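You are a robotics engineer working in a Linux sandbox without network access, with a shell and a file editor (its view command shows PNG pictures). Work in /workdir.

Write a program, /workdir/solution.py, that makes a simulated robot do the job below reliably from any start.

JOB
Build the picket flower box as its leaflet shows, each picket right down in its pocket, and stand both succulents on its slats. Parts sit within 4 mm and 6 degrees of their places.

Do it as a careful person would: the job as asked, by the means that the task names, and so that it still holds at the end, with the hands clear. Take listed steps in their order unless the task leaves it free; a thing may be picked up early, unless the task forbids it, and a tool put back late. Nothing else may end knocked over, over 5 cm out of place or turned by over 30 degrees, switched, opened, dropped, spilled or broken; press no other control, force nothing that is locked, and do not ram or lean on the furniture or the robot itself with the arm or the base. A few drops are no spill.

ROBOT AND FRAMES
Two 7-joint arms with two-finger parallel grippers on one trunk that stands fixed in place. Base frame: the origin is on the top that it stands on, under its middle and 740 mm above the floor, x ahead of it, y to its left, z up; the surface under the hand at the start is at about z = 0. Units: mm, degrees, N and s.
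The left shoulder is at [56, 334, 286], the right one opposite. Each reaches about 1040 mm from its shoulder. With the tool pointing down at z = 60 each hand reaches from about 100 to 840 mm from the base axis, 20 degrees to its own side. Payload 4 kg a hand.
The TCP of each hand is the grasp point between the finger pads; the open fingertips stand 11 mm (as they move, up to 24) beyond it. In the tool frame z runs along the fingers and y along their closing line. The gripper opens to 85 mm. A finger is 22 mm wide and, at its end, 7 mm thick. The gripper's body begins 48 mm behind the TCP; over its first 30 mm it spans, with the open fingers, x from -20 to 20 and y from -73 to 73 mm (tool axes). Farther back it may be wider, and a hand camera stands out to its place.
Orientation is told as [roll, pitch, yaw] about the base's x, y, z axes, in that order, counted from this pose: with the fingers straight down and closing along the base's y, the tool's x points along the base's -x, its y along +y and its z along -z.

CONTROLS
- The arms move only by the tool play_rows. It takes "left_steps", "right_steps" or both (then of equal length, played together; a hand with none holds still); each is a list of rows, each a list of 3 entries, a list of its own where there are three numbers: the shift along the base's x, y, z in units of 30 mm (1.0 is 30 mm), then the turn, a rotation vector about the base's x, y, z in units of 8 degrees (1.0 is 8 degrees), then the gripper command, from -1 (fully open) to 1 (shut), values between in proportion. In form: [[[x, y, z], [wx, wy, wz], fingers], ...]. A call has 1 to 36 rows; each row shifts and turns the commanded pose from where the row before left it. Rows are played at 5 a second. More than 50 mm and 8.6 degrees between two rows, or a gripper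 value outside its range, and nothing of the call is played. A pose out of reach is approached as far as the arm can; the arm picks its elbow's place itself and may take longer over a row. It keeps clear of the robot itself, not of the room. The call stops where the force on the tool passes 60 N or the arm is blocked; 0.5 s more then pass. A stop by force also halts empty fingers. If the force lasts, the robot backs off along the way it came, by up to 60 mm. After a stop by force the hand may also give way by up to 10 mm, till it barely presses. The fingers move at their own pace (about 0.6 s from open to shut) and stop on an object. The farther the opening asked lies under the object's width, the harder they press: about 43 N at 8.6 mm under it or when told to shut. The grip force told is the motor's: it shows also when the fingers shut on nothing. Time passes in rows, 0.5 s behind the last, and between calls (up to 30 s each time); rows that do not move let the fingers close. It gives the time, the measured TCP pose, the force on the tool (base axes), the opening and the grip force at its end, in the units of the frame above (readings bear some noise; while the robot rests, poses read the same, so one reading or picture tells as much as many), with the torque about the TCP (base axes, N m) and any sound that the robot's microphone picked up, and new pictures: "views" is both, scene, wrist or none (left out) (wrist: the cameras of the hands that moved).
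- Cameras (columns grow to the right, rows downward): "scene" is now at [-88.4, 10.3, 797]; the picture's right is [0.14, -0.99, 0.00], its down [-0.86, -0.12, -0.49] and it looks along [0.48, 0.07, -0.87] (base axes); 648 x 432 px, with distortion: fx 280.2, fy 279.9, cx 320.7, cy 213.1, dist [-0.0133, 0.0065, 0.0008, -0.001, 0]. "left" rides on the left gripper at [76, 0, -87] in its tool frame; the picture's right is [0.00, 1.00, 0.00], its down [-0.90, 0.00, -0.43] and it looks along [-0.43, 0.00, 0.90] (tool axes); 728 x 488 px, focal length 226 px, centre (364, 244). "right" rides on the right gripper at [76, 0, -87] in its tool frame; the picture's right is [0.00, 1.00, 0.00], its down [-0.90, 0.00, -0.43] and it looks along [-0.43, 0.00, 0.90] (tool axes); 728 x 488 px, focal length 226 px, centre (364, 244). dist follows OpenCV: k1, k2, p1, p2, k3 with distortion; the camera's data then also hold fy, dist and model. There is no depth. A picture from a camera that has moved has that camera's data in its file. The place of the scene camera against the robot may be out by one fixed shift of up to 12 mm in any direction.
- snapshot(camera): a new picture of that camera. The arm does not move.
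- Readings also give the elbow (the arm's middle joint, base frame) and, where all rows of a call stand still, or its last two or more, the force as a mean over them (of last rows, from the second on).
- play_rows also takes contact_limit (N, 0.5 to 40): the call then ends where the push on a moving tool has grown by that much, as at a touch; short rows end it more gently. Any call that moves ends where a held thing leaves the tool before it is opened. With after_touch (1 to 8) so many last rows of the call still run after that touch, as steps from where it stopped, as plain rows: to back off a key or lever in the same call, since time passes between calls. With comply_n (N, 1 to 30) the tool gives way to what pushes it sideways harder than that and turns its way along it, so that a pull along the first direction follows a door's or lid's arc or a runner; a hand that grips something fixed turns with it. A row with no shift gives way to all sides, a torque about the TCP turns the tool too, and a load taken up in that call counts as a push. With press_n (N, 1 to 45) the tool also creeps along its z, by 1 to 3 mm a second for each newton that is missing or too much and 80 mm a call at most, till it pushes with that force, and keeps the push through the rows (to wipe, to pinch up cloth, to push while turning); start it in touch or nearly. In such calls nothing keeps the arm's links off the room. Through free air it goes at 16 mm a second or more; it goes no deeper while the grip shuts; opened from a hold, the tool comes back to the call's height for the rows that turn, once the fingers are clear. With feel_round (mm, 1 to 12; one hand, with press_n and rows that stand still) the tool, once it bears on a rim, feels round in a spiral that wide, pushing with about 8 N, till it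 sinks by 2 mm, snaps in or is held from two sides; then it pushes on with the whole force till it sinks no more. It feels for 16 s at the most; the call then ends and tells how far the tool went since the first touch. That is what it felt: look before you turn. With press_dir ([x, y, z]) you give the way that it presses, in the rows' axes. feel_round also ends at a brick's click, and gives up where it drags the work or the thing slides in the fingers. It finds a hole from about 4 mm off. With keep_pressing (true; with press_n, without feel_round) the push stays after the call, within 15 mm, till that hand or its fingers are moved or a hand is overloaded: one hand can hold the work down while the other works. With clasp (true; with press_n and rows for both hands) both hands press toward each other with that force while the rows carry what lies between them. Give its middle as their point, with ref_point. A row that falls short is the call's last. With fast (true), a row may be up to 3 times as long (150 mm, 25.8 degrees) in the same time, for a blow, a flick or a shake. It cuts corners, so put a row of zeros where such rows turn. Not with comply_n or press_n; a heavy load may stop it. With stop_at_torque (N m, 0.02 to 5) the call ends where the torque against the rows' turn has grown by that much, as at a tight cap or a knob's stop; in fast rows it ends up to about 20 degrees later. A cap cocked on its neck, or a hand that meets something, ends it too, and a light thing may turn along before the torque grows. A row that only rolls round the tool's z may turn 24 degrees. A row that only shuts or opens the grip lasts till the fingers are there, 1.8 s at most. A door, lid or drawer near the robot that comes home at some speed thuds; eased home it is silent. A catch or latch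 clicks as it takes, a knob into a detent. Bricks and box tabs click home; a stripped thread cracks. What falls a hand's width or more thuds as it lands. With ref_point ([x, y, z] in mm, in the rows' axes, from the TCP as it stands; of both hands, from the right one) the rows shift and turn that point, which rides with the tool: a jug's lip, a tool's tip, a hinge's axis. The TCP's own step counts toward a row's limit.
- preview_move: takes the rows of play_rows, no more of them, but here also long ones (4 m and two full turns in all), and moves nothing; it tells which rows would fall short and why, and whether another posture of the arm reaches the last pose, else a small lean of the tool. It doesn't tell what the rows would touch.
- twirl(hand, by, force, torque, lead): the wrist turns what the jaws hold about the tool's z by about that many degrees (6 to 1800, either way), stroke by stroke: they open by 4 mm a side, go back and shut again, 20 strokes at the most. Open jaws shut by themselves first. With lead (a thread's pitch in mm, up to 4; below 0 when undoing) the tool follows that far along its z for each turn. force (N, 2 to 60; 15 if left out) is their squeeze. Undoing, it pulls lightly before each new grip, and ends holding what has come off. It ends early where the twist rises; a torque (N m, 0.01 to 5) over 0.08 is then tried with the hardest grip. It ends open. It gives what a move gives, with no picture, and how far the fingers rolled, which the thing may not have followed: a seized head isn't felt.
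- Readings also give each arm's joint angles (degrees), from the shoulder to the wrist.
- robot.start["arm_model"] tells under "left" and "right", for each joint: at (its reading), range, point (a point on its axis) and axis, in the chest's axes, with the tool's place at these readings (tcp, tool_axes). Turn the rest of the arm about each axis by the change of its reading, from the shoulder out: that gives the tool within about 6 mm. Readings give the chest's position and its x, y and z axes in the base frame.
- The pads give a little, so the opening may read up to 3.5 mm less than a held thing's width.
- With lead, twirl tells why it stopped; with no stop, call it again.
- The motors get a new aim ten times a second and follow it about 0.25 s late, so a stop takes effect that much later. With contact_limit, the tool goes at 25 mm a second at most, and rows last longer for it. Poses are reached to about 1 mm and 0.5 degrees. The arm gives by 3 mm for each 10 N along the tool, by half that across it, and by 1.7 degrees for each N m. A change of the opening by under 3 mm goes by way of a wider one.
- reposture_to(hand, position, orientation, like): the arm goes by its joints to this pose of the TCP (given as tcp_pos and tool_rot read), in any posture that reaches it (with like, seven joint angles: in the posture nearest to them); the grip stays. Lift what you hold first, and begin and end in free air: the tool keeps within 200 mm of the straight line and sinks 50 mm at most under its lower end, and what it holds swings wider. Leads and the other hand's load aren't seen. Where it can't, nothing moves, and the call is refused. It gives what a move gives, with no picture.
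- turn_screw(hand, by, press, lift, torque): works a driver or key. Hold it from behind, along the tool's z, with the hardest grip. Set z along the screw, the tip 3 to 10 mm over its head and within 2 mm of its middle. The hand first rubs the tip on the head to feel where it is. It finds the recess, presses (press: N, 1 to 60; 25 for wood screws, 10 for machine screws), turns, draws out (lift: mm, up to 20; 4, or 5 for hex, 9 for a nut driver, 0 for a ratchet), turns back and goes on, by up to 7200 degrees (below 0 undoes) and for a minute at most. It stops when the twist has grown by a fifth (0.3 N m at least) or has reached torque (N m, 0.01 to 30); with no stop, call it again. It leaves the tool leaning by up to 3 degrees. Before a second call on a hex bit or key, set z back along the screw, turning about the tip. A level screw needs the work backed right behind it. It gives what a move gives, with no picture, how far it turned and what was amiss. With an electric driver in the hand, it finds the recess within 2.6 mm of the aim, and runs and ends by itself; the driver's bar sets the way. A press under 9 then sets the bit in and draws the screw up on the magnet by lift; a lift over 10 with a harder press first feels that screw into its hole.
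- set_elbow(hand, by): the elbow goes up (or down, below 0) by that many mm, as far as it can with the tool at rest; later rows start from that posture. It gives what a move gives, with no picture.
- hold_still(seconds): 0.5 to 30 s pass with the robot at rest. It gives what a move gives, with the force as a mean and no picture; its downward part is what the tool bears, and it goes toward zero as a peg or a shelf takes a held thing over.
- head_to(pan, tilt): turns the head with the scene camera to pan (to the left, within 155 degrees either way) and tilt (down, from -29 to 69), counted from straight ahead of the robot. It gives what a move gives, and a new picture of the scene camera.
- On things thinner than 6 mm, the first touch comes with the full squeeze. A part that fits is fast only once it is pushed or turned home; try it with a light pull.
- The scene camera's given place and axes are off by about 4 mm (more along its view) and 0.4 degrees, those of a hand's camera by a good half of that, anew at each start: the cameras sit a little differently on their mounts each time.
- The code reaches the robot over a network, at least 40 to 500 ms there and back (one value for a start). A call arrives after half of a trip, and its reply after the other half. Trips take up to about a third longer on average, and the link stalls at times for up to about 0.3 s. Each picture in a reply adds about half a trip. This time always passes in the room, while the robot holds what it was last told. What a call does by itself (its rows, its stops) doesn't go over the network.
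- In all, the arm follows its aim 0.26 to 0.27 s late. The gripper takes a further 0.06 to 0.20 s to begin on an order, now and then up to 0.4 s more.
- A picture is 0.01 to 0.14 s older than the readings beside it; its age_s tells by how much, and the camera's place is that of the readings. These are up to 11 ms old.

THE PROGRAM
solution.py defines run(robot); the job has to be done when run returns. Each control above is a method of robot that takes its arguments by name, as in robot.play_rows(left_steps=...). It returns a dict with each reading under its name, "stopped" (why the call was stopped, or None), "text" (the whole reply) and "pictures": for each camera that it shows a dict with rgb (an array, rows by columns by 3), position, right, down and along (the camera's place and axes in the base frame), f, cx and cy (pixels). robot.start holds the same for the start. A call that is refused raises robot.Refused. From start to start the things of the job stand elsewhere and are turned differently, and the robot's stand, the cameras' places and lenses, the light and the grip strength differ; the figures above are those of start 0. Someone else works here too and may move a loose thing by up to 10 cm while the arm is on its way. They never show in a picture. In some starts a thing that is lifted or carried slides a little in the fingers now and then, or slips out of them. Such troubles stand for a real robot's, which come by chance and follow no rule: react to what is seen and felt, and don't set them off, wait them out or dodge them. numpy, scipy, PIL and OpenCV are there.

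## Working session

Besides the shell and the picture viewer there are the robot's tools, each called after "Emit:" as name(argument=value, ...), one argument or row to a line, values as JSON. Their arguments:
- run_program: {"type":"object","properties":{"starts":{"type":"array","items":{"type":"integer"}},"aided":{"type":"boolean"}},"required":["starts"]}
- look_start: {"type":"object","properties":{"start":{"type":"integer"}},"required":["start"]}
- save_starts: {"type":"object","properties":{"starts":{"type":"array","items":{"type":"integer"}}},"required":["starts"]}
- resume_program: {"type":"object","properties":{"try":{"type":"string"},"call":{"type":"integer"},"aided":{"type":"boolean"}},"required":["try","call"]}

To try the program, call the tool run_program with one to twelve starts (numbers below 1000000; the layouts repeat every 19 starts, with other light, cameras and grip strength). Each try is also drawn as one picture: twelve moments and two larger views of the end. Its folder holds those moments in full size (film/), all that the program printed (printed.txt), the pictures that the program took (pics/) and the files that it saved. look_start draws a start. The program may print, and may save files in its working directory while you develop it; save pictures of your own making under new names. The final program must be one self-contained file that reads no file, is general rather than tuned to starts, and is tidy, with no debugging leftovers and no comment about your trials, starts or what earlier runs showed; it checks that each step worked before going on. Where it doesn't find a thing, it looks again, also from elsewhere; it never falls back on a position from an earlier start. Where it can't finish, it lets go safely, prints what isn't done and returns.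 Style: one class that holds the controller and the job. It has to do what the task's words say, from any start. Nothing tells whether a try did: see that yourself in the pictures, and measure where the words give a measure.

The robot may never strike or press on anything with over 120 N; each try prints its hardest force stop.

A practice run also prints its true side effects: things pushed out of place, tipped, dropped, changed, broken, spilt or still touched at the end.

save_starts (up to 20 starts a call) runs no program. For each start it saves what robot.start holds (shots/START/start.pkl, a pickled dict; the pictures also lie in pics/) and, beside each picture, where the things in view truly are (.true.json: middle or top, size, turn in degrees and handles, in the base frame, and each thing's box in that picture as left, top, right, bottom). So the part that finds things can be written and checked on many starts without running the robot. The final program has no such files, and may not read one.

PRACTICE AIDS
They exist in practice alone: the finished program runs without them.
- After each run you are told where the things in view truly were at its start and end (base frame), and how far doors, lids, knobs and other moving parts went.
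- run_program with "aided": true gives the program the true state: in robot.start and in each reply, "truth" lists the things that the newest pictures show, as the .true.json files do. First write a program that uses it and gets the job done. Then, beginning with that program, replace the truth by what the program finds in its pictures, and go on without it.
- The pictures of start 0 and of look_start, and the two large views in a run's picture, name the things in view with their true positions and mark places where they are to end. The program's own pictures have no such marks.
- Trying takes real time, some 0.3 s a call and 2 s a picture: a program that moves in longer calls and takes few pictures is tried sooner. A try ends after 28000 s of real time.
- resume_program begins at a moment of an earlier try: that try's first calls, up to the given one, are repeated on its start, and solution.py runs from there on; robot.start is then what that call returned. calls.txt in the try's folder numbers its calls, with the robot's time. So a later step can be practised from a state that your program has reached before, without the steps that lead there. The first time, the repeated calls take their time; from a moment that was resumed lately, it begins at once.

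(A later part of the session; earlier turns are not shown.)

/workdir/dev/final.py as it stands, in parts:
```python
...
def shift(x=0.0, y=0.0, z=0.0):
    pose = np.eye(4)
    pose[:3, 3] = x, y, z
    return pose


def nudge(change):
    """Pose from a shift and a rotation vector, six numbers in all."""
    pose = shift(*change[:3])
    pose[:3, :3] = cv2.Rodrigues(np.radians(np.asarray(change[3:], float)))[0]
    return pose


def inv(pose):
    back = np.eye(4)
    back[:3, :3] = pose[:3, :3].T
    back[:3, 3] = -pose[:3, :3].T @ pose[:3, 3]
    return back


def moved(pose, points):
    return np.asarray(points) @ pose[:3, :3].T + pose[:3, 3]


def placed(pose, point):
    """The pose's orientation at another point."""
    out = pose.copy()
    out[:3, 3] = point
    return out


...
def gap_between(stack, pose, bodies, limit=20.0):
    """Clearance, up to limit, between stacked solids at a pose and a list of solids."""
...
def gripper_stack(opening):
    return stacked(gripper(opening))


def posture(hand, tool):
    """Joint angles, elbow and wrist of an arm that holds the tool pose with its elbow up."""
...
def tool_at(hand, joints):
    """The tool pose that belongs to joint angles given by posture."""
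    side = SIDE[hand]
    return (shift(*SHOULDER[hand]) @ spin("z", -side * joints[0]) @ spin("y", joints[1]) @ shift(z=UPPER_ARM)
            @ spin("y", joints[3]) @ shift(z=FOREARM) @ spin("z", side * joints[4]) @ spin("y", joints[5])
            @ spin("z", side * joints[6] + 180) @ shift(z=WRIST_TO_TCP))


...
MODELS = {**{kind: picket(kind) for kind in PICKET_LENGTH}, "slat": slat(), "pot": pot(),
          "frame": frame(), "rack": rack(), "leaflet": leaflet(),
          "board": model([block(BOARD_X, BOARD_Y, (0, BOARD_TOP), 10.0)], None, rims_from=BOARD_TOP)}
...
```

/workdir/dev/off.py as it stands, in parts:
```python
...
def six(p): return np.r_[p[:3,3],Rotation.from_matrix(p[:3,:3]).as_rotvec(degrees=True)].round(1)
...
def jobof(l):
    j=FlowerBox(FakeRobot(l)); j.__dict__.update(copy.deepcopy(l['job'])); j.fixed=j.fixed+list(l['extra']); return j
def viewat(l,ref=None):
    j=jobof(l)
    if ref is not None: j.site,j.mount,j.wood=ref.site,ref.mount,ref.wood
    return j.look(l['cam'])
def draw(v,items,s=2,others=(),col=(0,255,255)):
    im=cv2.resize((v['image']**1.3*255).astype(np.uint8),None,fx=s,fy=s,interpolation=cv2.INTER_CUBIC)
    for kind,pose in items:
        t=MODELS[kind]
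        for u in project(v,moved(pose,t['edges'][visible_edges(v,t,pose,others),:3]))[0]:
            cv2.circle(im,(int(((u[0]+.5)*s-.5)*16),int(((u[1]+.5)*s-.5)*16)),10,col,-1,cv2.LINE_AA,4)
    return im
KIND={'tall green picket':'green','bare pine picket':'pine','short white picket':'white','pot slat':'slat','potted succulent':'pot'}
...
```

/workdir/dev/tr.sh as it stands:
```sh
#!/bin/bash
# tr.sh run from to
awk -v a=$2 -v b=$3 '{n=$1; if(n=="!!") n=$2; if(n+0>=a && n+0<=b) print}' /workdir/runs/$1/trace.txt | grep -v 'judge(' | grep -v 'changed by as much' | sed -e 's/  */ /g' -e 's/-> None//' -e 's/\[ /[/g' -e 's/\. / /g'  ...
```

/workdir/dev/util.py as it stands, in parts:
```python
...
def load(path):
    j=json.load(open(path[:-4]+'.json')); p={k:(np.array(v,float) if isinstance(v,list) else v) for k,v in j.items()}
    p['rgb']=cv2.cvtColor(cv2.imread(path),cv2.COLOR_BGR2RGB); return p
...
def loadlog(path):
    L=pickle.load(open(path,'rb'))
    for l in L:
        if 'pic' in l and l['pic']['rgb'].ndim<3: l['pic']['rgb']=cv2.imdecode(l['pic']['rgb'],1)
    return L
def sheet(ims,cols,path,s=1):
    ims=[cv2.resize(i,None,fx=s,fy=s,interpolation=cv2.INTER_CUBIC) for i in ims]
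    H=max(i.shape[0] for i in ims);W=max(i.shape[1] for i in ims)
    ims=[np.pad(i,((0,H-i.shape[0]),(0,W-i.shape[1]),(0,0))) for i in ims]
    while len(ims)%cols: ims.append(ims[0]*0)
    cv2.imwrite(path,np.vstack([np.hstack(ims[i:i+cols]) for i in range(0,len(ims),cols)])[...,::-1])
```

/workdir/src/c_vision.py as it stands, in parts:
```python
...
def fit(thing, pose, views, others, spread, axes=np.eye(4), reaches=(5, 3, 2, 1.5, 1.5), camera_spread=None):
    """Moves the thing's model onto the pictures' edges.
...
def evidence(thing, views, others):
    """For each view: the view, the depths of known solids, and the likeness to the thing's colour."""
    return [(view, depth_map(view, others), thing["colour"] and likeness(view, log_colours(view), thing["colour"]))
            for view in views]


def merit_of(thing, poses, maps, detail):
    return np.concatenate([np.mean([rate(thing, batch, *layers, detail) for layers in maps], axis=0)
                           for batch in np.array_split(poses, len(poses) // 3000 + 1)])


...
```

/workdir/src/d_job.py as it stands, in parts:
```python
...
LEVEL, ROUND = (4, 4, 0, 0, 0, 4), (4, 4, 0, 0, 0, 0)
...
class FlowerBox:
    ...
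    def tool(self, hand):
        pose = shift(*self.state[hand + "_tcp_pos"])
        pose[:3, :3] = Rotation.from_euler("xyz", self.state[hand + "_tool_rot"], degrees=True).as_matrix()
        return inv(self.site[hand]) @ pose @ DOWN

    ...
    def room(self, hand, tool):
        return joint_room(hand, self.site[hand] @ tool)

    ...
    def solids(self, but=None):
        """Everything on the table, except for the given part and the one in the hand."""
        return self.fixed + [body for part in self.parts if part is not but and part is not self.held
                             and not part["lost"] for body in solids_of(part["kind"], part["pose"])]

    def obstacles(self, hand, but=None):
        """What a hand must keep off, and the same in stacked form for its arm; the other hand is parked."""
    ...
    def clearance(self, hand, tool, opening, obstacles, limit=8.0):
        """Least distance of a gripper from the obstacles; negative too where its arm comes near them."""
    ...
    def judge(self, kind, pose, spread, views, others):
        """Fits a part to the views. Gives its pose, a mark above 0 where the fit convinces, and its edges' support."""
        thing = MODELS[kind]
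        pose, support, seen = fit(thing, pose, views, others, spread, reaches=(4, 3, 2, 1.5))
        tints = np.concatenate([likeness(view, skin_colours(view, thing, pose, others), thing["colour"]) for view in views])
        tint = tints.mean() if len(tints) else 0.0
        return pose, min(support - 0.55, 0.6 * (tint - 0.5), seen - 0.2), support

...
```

View /workdir/pics/a.png

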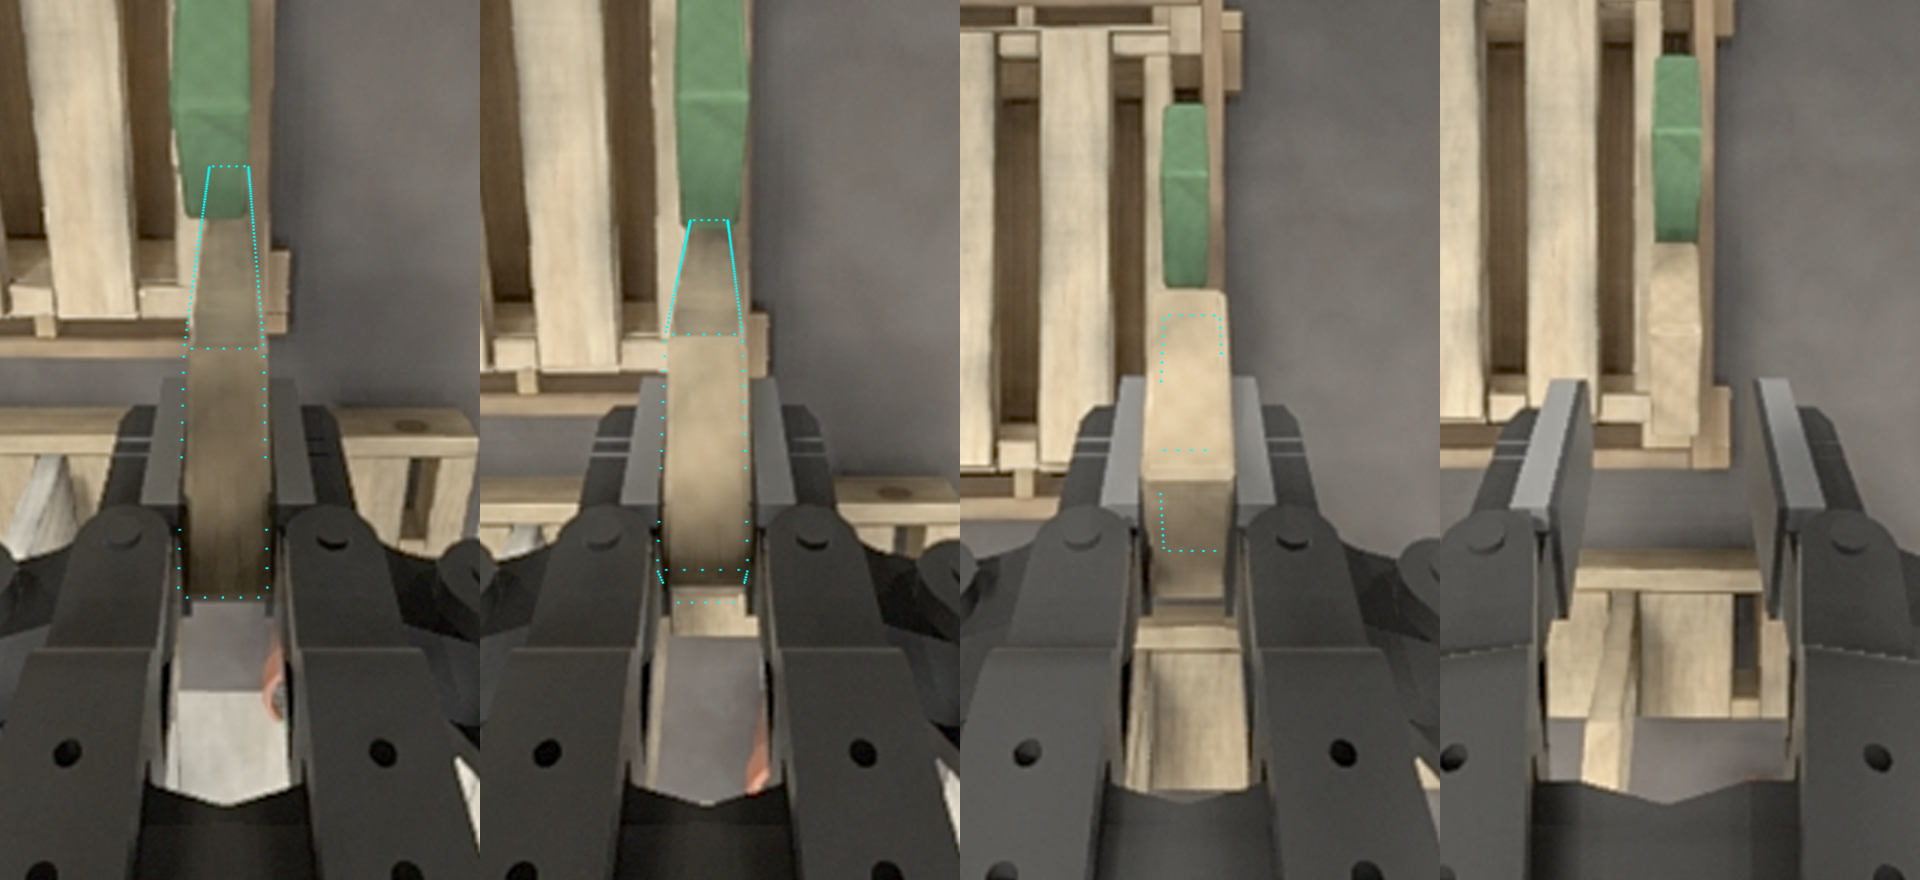

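```bash
cd /workdir; cat > dev/slides.py <<'EOF'
exec(open('/workdir/dev/off.py').read())
for run in sys.argv[1:]:
    L=pickle.load(open(f'/workdir/runs/{run}/log.pkl','rb'));last=None;out=[]
    for i,l in enumerate(L):
        J=l['job'];h=J['held']
        if not h or l['cam']=='scene': last=None;continue
        if last: continue
        last=1
        j=jobof(l);tool=j.tool(l['cam']);site=J['site'][l['cam']]
        mid=moved(site@tool@j.in_hand,MODELS[h['kind']]['middle'])
        c=[t for t in l['truth'] or [] if KIND.get(t['name'])==h['kind']]
        if not c: continue
        t=min(c,key=lambda t:np.linalg.norm(t['centre']-mid));d=(np.array(t['centre'])-mid)@(site@tool)[:3,:3]
        if np.linalg.norm(d)<60: out.append('%d%s%s'%(i,h['kind'][:2],np.round(d).astype(int).tolist()))
    print(run,' '.join(out).replace(', ',','))
EOF
python dev/slides.py 007_start{0,1,2,3}; dev/tr.sh 007_start1 30 540 | grep -E 'put|sink\( -9|track_load|RAISED' | sed 's/ T \[.*//' | awk '/put/{print; n=0; next} {n++; if(n<5) print}' | cut -c1-110 | head -70
```

```text
007_start0 11sl[2,-1,0] 29sl[1,0,0] 47sl[2,0,0] 65sl[0,0,1] 77sl[2,0,-3] 100sl[2,0,-1]
007_start1 11sl[1,0,1] 14sl[1,-1,0] 17gr[1,0,0] 20gr[-1,0,0] 23pi[0,0,0] 34pi[0,0,0] 37pi[0,0,0] 53pi[0,0,0] 56wh[1,0,0] 59wh[0,0,0] 63wh[2,0,-1] 67wh[2,0,-1] 72wh[2,0,0] 76wh[1,0,0] 80wh[3,0,0] 84wh[3,0,0] 89wh[5,0,0] 94wh[1,0,0] 112wh[2,0,1] 130wh[2,0,0]
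007_start2 13sl[1,0,1] 18sl[0,0,0] 21gr[0,0,0] 51gr[2,0,-2]
007_start3 11sl[1,0,-1] 14sl[2,0,-1] 18gr[-1,-1,0] 21gr[1,0,0] 24pi[1,0,-1] 34pi[1,0,0] 44pi[0,0,0] 47pi[1,0,0] 50wh[2,0,0] 53wh[0,0,0] 56wh[0,0,0] 59wh[2,0,-1] 62po[-1,0,0]
 45 put(right, seat(slat [23 0 66]), [23 0 66 0 0 90]) -> True 
 48 track_load(right, view11)  [0.7 0.1 30.1 180 0.1 0.6]
 52 sink( -9, 1.20, 4) -> -1.70 off [0.9 -0.1] F [0.7, -1.0, -0.2]
 65 put(right, seat(slat [-23 0 66]), [-23 0 66 0 0 -90]) -> True 
 68 track_load(right, view14)  [2.5 -0.4 29.3 -0.1 -168.7 0 ]
 74 sink( -9, 1.20, 4) -> -0.14 off [0 0.2] F [-0.2, -0.7, 0.2]
 85 put(right, seat(green [68.8 0 22 ]), [68.8 0 22 0 0 90 ]) -> True 
 89 track_load(right, view17)  [-0.1 -0.3 147.6 -180 0 -0.1]
 97 sink( -9, 1.20, 4) -> 0.73 off [0.3 -0.1] F [0.9, 0.7, 1.5]
 114 put(left, seat(green [-68.8 0 22 ]), [-68.8 0 22 0 0 -90 ]) -> True 
 117 track_load(left, view20)  [-0.5 0 144.6 -180 0 -0.4]
 123 sink( -9, 1.20, 4) -> 2.75 off [-0.1 -0.2] F [-0.5, 0.0, -0.4]
 138 put(right, seat(pine [68.8 -58.6 22 ]), [68.8 -58.6 22 0 0 -90 ]) -> True 
 141 track_load(right, view23)  [-14.5 -0.2 118.2 0 172.7 0 ]
 148 track_load(right, view24)  [-16.1 -0.3 121 0 172.1 0 ]
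 155 sink( -9, 1.20, 4) -> 37.39 off [-0.2 0.9] F [0.7, -1.7, 1.0]
 159 track_load(right, view25)  [-30.1 -0.4 123.8 0 165.4 0 ]
 255 put(left, seat(pine [-68.8 -58.6 22 ]), [-68.8 -58.6 22 0 0 -90 ]) -> True 
 260 track_load(left, view34)  [0.6 0.1 116.1 -180 0 0.2]
 265 sink( -9, 1.20, 4) -> 3.34 off [0.8 -0.8] F [-2.2, -0.4, 0.6]
 277 put(left, seat(pine [68.8 58.6 22 ]), [68.8 58.6 22 0 0 -90 ]) -> True 
 280 track_load(left, view37)  [-17 0.5 116.6 -179.5 0 -13.6]
 292 track_load(left, view38)  [-19.9 0.7 118.7 -179.3 0 -15.7]
 298 sink( -9, 1.20, 4) -> 37.45 off [-0.2 -0.7] F [0.0, -0.1, 0.6]
 301 track_load(left, view39)  [-32 0.8 121.6 -178.3 0 -24.6]
 445 put(right, seat(pine [-68.8 58.6 22 ]), [-68.8 58.6 22 0 0 -90 ]) -> True 
 450 track_load(right, view53)  [0.6 -0.2 119.5 0 -179.7 0 ]
 458 sink( -9, 1.20, 4) -> 0.72 off [0.7 -0.1] F [0.0, -0.4, 1.6]
 470 put(right, seat(white [-29.3 98.3 22 ]), [-29.3 98.3 22 0 0 0 ]) -> True 
 474 track_load(right, view56)  [0.1 0.4 94.6 -180 0 0.6]
 479 sink( -9, 1.20, 4) -> 0.20 off [-0.2 0.5] F [0.1, -0.1, 0.2]
 498 put(left, seat(white [29.3 98.3 22 ]), [29.3 98.3 22 0 0 0 ]) -> True 
 501 track_load(left, view59)  [-19.6 -0.3 92 -178.9 0 -19.8]
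 508 sink( -9, 1.20, 4) -> 37.24 off [0.7 -0.9] F [-0.8, 0.3, 1.9]
 511 track_load(left, view60)  [0.1 -0.7 92.5 -180 0 0 ]
 520 sink( -9, 1.20, 4) -> 1.51 off [-0.4 -0.8] F [-0.2, -0.2, 0.7]
 532 put(left, seat(white [-29.3 -98.3 22 ]), [-29.3 -98.3 22 0 0 -180 ]) RAISED no free way for the left hand
 532 travel(left, [-29.4 -99.8 182.2 180 0 0.3]) RAISED no free way for the left hand
 533 put(left, seat(white [-13 -205 12]), [-13 -205 12 0 0 90]) -> True 
 536 track_load(left, view63)  [-0.2 0.6 94.2 0 179.8 0 ]
```

```bash
cd /workdir; dev/tr.sh 007_start1 524 533 260| head -8; python - <<'EOF'
exec(open('/workdir/dev/off.py').read())
L=loadlog('/workdir/runs/007_start1/log.pkl')
i=[k for k,l in enumerate(L) if l['call']<532][-1];j=jobof(L[i]);print(i,L[i]['call'])
hand='left';site=j.site[hand];ob=j.obstacles(hand)
start=nudge([-13,-205,154,0,0,0])@placed(j.tool(hand),(0,0,0));target=nudge([-29.4,-99.8,182.2,180,0,0.3])
print(six(start),posture(hand,site@start)[0],posture(hand,site@target)[0])
for z in (0,60,120,160): print(z,[round(j.room(hand,shift(z=z)@p)) for p in (start,target)],[round(j.clearance(hand,shift(z=z)@p,12,ob,15)) for p in (start,target)])
a,b=[posture(hand,site@shift(z=150)@p)[0] for p in (start,target)]
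for s in np.linspace(0,1,9):
    t=inv(site)@tool_at(hand,a+s*(b-a));print(six(t),round(j.clearance(hand,t,12,ob,15)),[round(gap_between(gripper_stack(12),t,[o])) for o in ob[0][-22:]])
L=loadlog('/workdir/runs/007_start3/log.pkl')
j=jobof(L[64]);v=viewat(L[64]);p=[p for p in j.parts if p['kind']=='pot' and not p['seat']][0]
print(j.judge('pot',p['pose'],ROUND,[v],j.solids(p))[1:])
sheet([draw(v,[('pot',p['pose'])],1,j.solids(p)),draw(viewat(L[61]),[],1)],2,'/workdir/pics/a.png')
EOF
```

```text
 525 inspect(<white [29.3 98.3 22 0 0 0 ] S>, seat(white [29.3 98.3 22 ]), [view61])  <white [28.9 97.6 22.2 -0.1 -0.2 0.2] S seated>
525 fill(seat(white [-29.3 -98.3 22 ]))  cpu61
 525 pick(move(left <white [-13 -205 12 0 0 90] S> cost 53 grip [0 0 94 0 -180 0] open 30/30 to [-29.3 -98.3 22 0 0 -180 ])) -> True gap 11.8
 525 travel(left, [-13 -205 169.7 127.3 -127.3 0 ], 30.00)  q[62 62 -44 38 38 88 3]
 528 confirm(<white [-13 -205 12 0 0 90] S>, [view62]) -> True <white [-13.7 -204.2 12 -0.2 0 90 ] S>
 532 put(left, seat(white [-29.3 -98.3 22 ]), [-29.3 -98.3 22 0 0 -180 ]) RAISED no free way for the left hand
 532 travel(left, [-29.4 -99.8 182.2 180 0 0.3]) RAISED no free way for the left hand
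 532 recover()  
62 528
[ -13.  -205.   154.   127.4 -127.2   -0.4] [73.1 57.2  0.  41.9 -0.1 81.1 16.6] [ 71.8  39.3   0.   73.1   0.2  67.5 -72.1]
0 [17, 44] [1, 15]
60 [8, 35] [15, 15]
120 [-9, 25] [15, 15]
160 [-24, 18] [15, 15]
[ -14.4 -200.4  301.6  127.4 -127.2   -0.4] 15 [20, 20, 20, 20, 20, 20, 20, 20, 20, 20, 20, 20, 20, 20, 20, 20, 20, 20, 20, 20, 20, 20]
[ -14.  -194.6  309.6 -139.2  114.1    0.4] 15 [20, 20, 20, 20, 20, 20, 20, 20, 20, 20, 20, 20, 20, 20, 20, 20, 20, 20, 20, 20, 20, 20]
[ -14.2 -186.9  316.5 -149.7   99.9    0.3] 15 [20, 20, 20, 20, 20, 20, 20, 20, 20, 20, 20, 20, 20, 20, 20, 20, 20, 20, 20, 20, 20, 20]
[ -15.  -177.1  322.3 -158.7   84.7    0.2] 15 [20, 20, 20, 20, 20, 20, 20, 20, 20, 20, 20, 20, 20, 20, 20, 20, 20, 20, 20, 20, 20, 20]
[ -16.6 -165.3  326.8 -166.3   68.7    0.1] 15 [20, 20, 20, 20, 20, 20, 20, 20, 20, 20, 20, 20, 20, 20, 20, 20, 20, 20, 20, 20, 20, 20]
[ -18.8 -151.7  330.1 -172.2   52.1   -0. ] 15 [20, 20, 20, 20, 20, 20, 20, 20, 20, 20, 20, 20, 20, 20, 20, 20, 20, 20, 20, 20, 20, 20]
[ -21.6 -136.1  332.1 -176.5   35.    -0.1] 15 [20, 20, 20, 20, 20, 20, 20, 20, 20, 20, 20, 20, 20, 20, 20, 20, 20, 20, 20, 20, 20, 20]
[ -25.2 -118.8  332.8 -179.1   17.6   -0.2] 15 [20, 20, 20, 20, 20, 20, 20, 20, 20, 20, 20, 20, 20, 20, 20, 20, 20, 20, 20, 20, 20, 20]
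[ -29.4  -99.8  332.2 -180.    -0.    -0.3] 15 [20, 20, 20, 20, 20, 20, 20, 20, 20, 20, 20, 20, 20, 20, 20, 20, 20, 20, 20, 20, 20, 20]
(-0.3, 1.0)
```

View /workdir/pics/a.png

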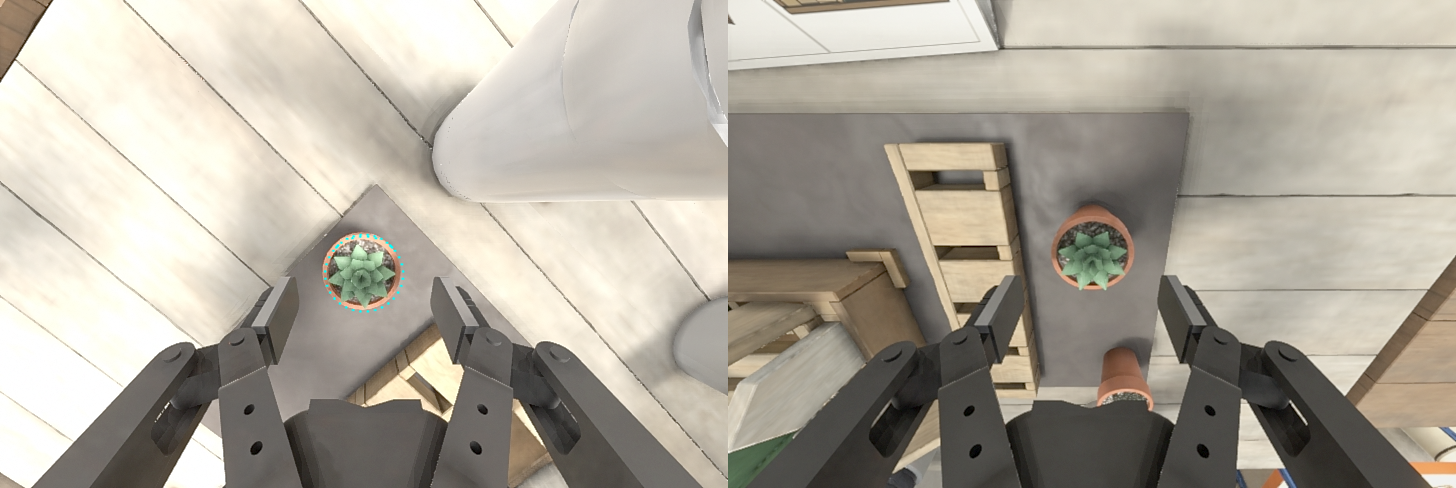

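```bash
cd /workdir; dev/tr.sh 007_start2 37 48 220| grep -v -E 'spot\((green|pine|white|pot)' | head -14; python - <<'EOF'
exec(open('/workdir/dev/off.py').read())
L=loadlog('/workdir/runs/007_start2/log.pkl');ims=[]
for i in (10,11):
    j=jobof(L[i]);v=viewat(L[i]);p=max([p for p in j.parts if p['kind']=='slat'],key=lambda p:p['pose'][1,3])
    maps=evidence(MODELS['slat'],[v],j.solids(p))
    for x in (10,15,20,24,30):
        q,m,s=j.judge('slat',shift(x,345,12),LEVEL,[v],j.solids(p));print(i,six(q),'%.2f %.3f %.3f'%(m,s,merit_of(MODELS['slat'],q[None],maps,400)[0]))
    ims.append(draw(v,[('slat',shift(15,345,12))],1,j.solids(p)))
sheet(ims,2,'/workdir/pics/a.png')
L=loadlog('/workdir/runs/007_start0/log.pkl')
j=jobof(L[5]);v=viewat(L[5]);P=v['pose']
for dx in(-10,0,10):
  for dy in (-10,0,10):
    v['pose']=P;q,s,_=fit(MODELS['frame'],shift(dx,dy),[v],[],(5,5,0,0,0,2),camera_spread=(2,2,4,.3,.3,.3));print(six(q)[[0,1,5]],'%.2f'%s,end=' | ')
EOF
```

```text
 38 spot(slat, [view1, view4, view5, view8, view9], [[arr, [4, 4, 0, 0, 0, 4]], [arr, [4, 4, 0, 0, 0, 4]]]) -> <slat [-0.8 265.9 12 0 0 -177.6] L> cpu6
 38 spot(slat, [view1, view4, view5, view8, view9], [[arr, [4, 4, 0, 0, 0, 4]], [arr, [4, 4, 0, 0, 0, 4]]]) -> <slat [15 344.7 12 0 0 -0.1] L> cpu6
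38 fill(seat(slat [23 0 66]))  cpu10
 38 pick(move(left <slat [15 344.7 12 0 0 -0.1] L> cost 107 grip [2.2 0 28.3 -179 0 18.8] open 46/37 to [23 0 66 0 0 90])) -> False gap 46.4
 38 travel(left, [18.8 344.7 67.6 -179 0.2 18.8], 46.00)  q[14 30 0 123 -5 39 -10]
 41 confirm(<slat [15 344.7 12 0 0 -0.1] L>, [view10]) -> False <slat [23.8 345 12 0 0 0.1] L>
 41 spot(slat, [view10], [[arr, [4, 4, 0, 0, 0, 4]], [arr, [4, 4, 0, 0, 0, 4]]], <slat [15 344.7 12 0 0 -0.1] L>) -> <slat [23.8 345 12 0 0 0.1] L> 
 41 pick(move(left <slat [23.8 345 12 0 0 0.1] L> cost 104 grip [2.2 0 28.3 -179 0 18.8] open 46/37 to [23 0 66 0 0 90])) -> False gap 46.4
 41 travel(left, [27.5 345 67.6 179 0.2 -18.8], 46.00)  q[14 30 0 122 -5 39 -10]
 44 confirm(<slat [23.8 345 12 0 0 0.1] L>, [view11]) -> False <slat [15 344.7 12 0 0 0.1] L>
 44 spot(slat, [view11], [[arr, [4, 4, 0, 0, 0, 4]], [arr, [4, 4, 0, 0, 0, 4]]], <slat [23.8 345 12 0 0 0.1] L>) -> <slat [15 344.7 12 0 0 0.1] L> 
 44 pick(move(left <slat [15 344.7 12 0 0 0.1] L> cost 103 grip [2.2 0 28.3 -179 0 18.8] open 46/37 to [23 0 66 0 0 90])) -> True gap 27.8
 44 travel(left, [18.7 344.7 67.6 179 0.1 -18.8], 46.00)  q[15 30 0 124 -4 38 -11]
 47 confirm(<slat [15 344.7 12 0 0 0.1] L>, [view12]) -> True <slat [14.9 344.8 12 0 0 0 ] L>
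10 [ 13.1 345.   12.    0.    0.    0.1] 0.27 0.822 0.932
10 [ 14.6 345.   12.    0.    0.    0.1] 0.30 0.994 1.074
10 [ 21.3 345.   12.    0.    0.    0.1] 0.30 0.920 0.944
10 [ 23.8 345.   12.    0.    0.    0.1] 0.30 0.907 0.947
10 [ 30.8 345.   12.    0.    0.    0.1] 0.24 0.790 0.894
11 [ 13.5 344.7  12.    0.    0.    0.1] 0.30 0.946 1.034
11 [ 15.  344.7  12.    0.    0.    0.1] 0.30 0.935 1.064
11 [ 18.7 344.7  12.    0.    0.    0.1] 0.30 0.876 0.888
11 [ 24.3 344.7  12.    0.    0.    0.1] 0.28 0.833 0.881
11 [ 30.1 344.7  12.    0.    0.    0. ] 0.25 0.802 0.838
[-11.6 -10.5  -0.1] 0.63 | [-12.   -2.4   0.1] 0.73 | [-11.5   7.6   0.2] 0.64 | [ -2.4 -10.5  -0.2] 0.74 | [-3.1  1.1  0.1] 0.75 | [-3.   7.6  0.1] 0.75 | [ 6.4 -7.7  0.3] 0.76 | [6.6 3.1 0.2] 0.81 | [7.1 7.3 0.2] 0.73 | 
```

View /workdir/pics/a.png

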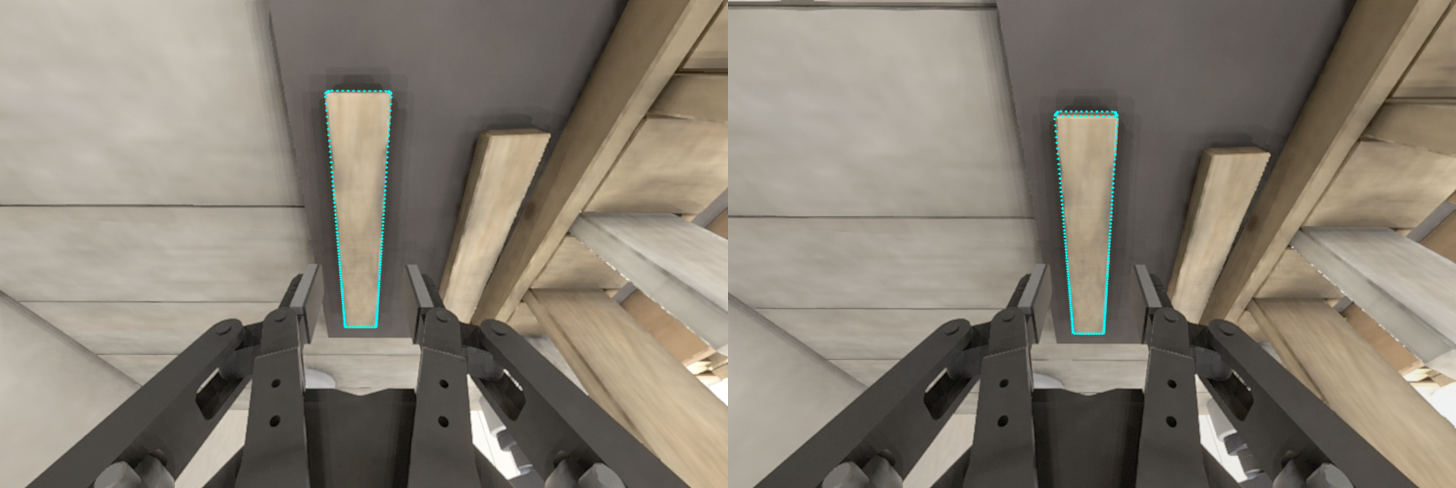

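```bash
cd /workdir; python - <<'EOF'
exec(open('/workdir/dev/off.py').read())
for r,F in (('007_start0',(265,100)),('007_start1',(265,-100)),('007_start2',(315,-100)),('007_start3',(264,1))):
  L=pickle.load(open(f'/workdir/runs/{r}/log.pkl','rb'))[:10]
  for l in L: l['pic']['rgb']=cv2.imdecode(l['pic']['rgb'],1)
  for ids in((1,2,3),(5,6,7)):
    j=jobof(L[9]);j.site={k:shift(*F) for k in j.site};j.mount={k:np.eye(4) for k in j.site}
    V=[viewat(L[i],j) for i in ids][1:];P=[v['pose'] for v in V];o=[];t=time.time()
    for dx,dy in ((0,0),(4,4),(-4,4),(-9,0),(9,0),(0,9),(0,-9)):
        for v,p in zip(V,P): v['pose']=p
        q,s,_=fit(MODELS['frame'],shift(dx,dy),V,[],(5,5,0,0,0,2),camera_spread=(2,2,4,.3,.3,.3))
        pl={**MODELS['frame'],'colour':None}
        o.append('%d,%d %.2f %.2f'%(round(q[0,3]),round(q[1,3]),s,merit_of(pl,q[None],[(v,np.full((130,190),np.inf),None) for v in V],1000)[0]))
    print(r,' | '.join(o),round(time.time()-t,1))
EOF
```

```text
007_start0 1,1 0.91 0.57 | 4,3 0.80 0.50 | 0,-1 0.69 0.41 | -9,1 0.71 0.43 | 10,0 0.68 0.39 | 2,11 0.68 0.40 | 1,-8 0.68 0.36 0.9
007_start0 0,0 0.92 0.58 | 3,5 0.68 0.27 | -3,3 0.68 0.31 | -10,-1 0.74 0.45 | 9,0 0.73 0.40 | -1,8 0.74 0.39 | -1,-9 0.75 0.43 0.8
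007_start1 0,-1 0.92 0.58 | 4,2 0.69 0.38 | -1,7 0.76 0.43 | -10,0 0.79 0.44 | 9,-1 0.76 0.40 | 1,10 0.78 0.42 | 0,-9 0.77 0.38 0.8
007_start1 0,1 0.92 0.59 | 3,4 0.79 0.46 | -2,-1 0.70 0.40 | -9,0 0.73 0.44 | 9,1 0.67 0.40 | 0,9 0.72 0.39 | 0,-8 0.73 0.42 0.8
007_start2 0,0 0.90 0.57 | 5,-1 0.57 0.33 | -1,3 0.55 0.38 | -9,1 0.65 0.41 | 10,0 0.72 0.40 | 0,9 0.67 0.39 | 0,-8 0.64 0.35 0.8
007_start2 0,-1 0.92 0.55 | 5,3 0.71 0.47 | -4,3 0.79 0.45 | -10,-2 0.68 0.38 | 9,-1 0.70 0.39 | 0,8 0.69 0.34 | 1,-11 0.69 0.36 0.8
007_start3 1,-2 0.94 0.59 | 5,2 0.84 0.53 | -4,3 0.67 0.39 | -8,-1 0.73 0.42 | 10,-2 0.72 0.39 | 2,9 0.77 0.41 | 3,-9 0.70 0.37 0.8
007_start3 0,0 0.92 0.58 | 0,-1 0.67 0.33 | -3,3 0.82 0.46 | -10,0 0.72 0.42 | 9,0 0.73 0.39 | 0,9 0.74 0.38 | -1,-9 0.76 0.42 0.8
```

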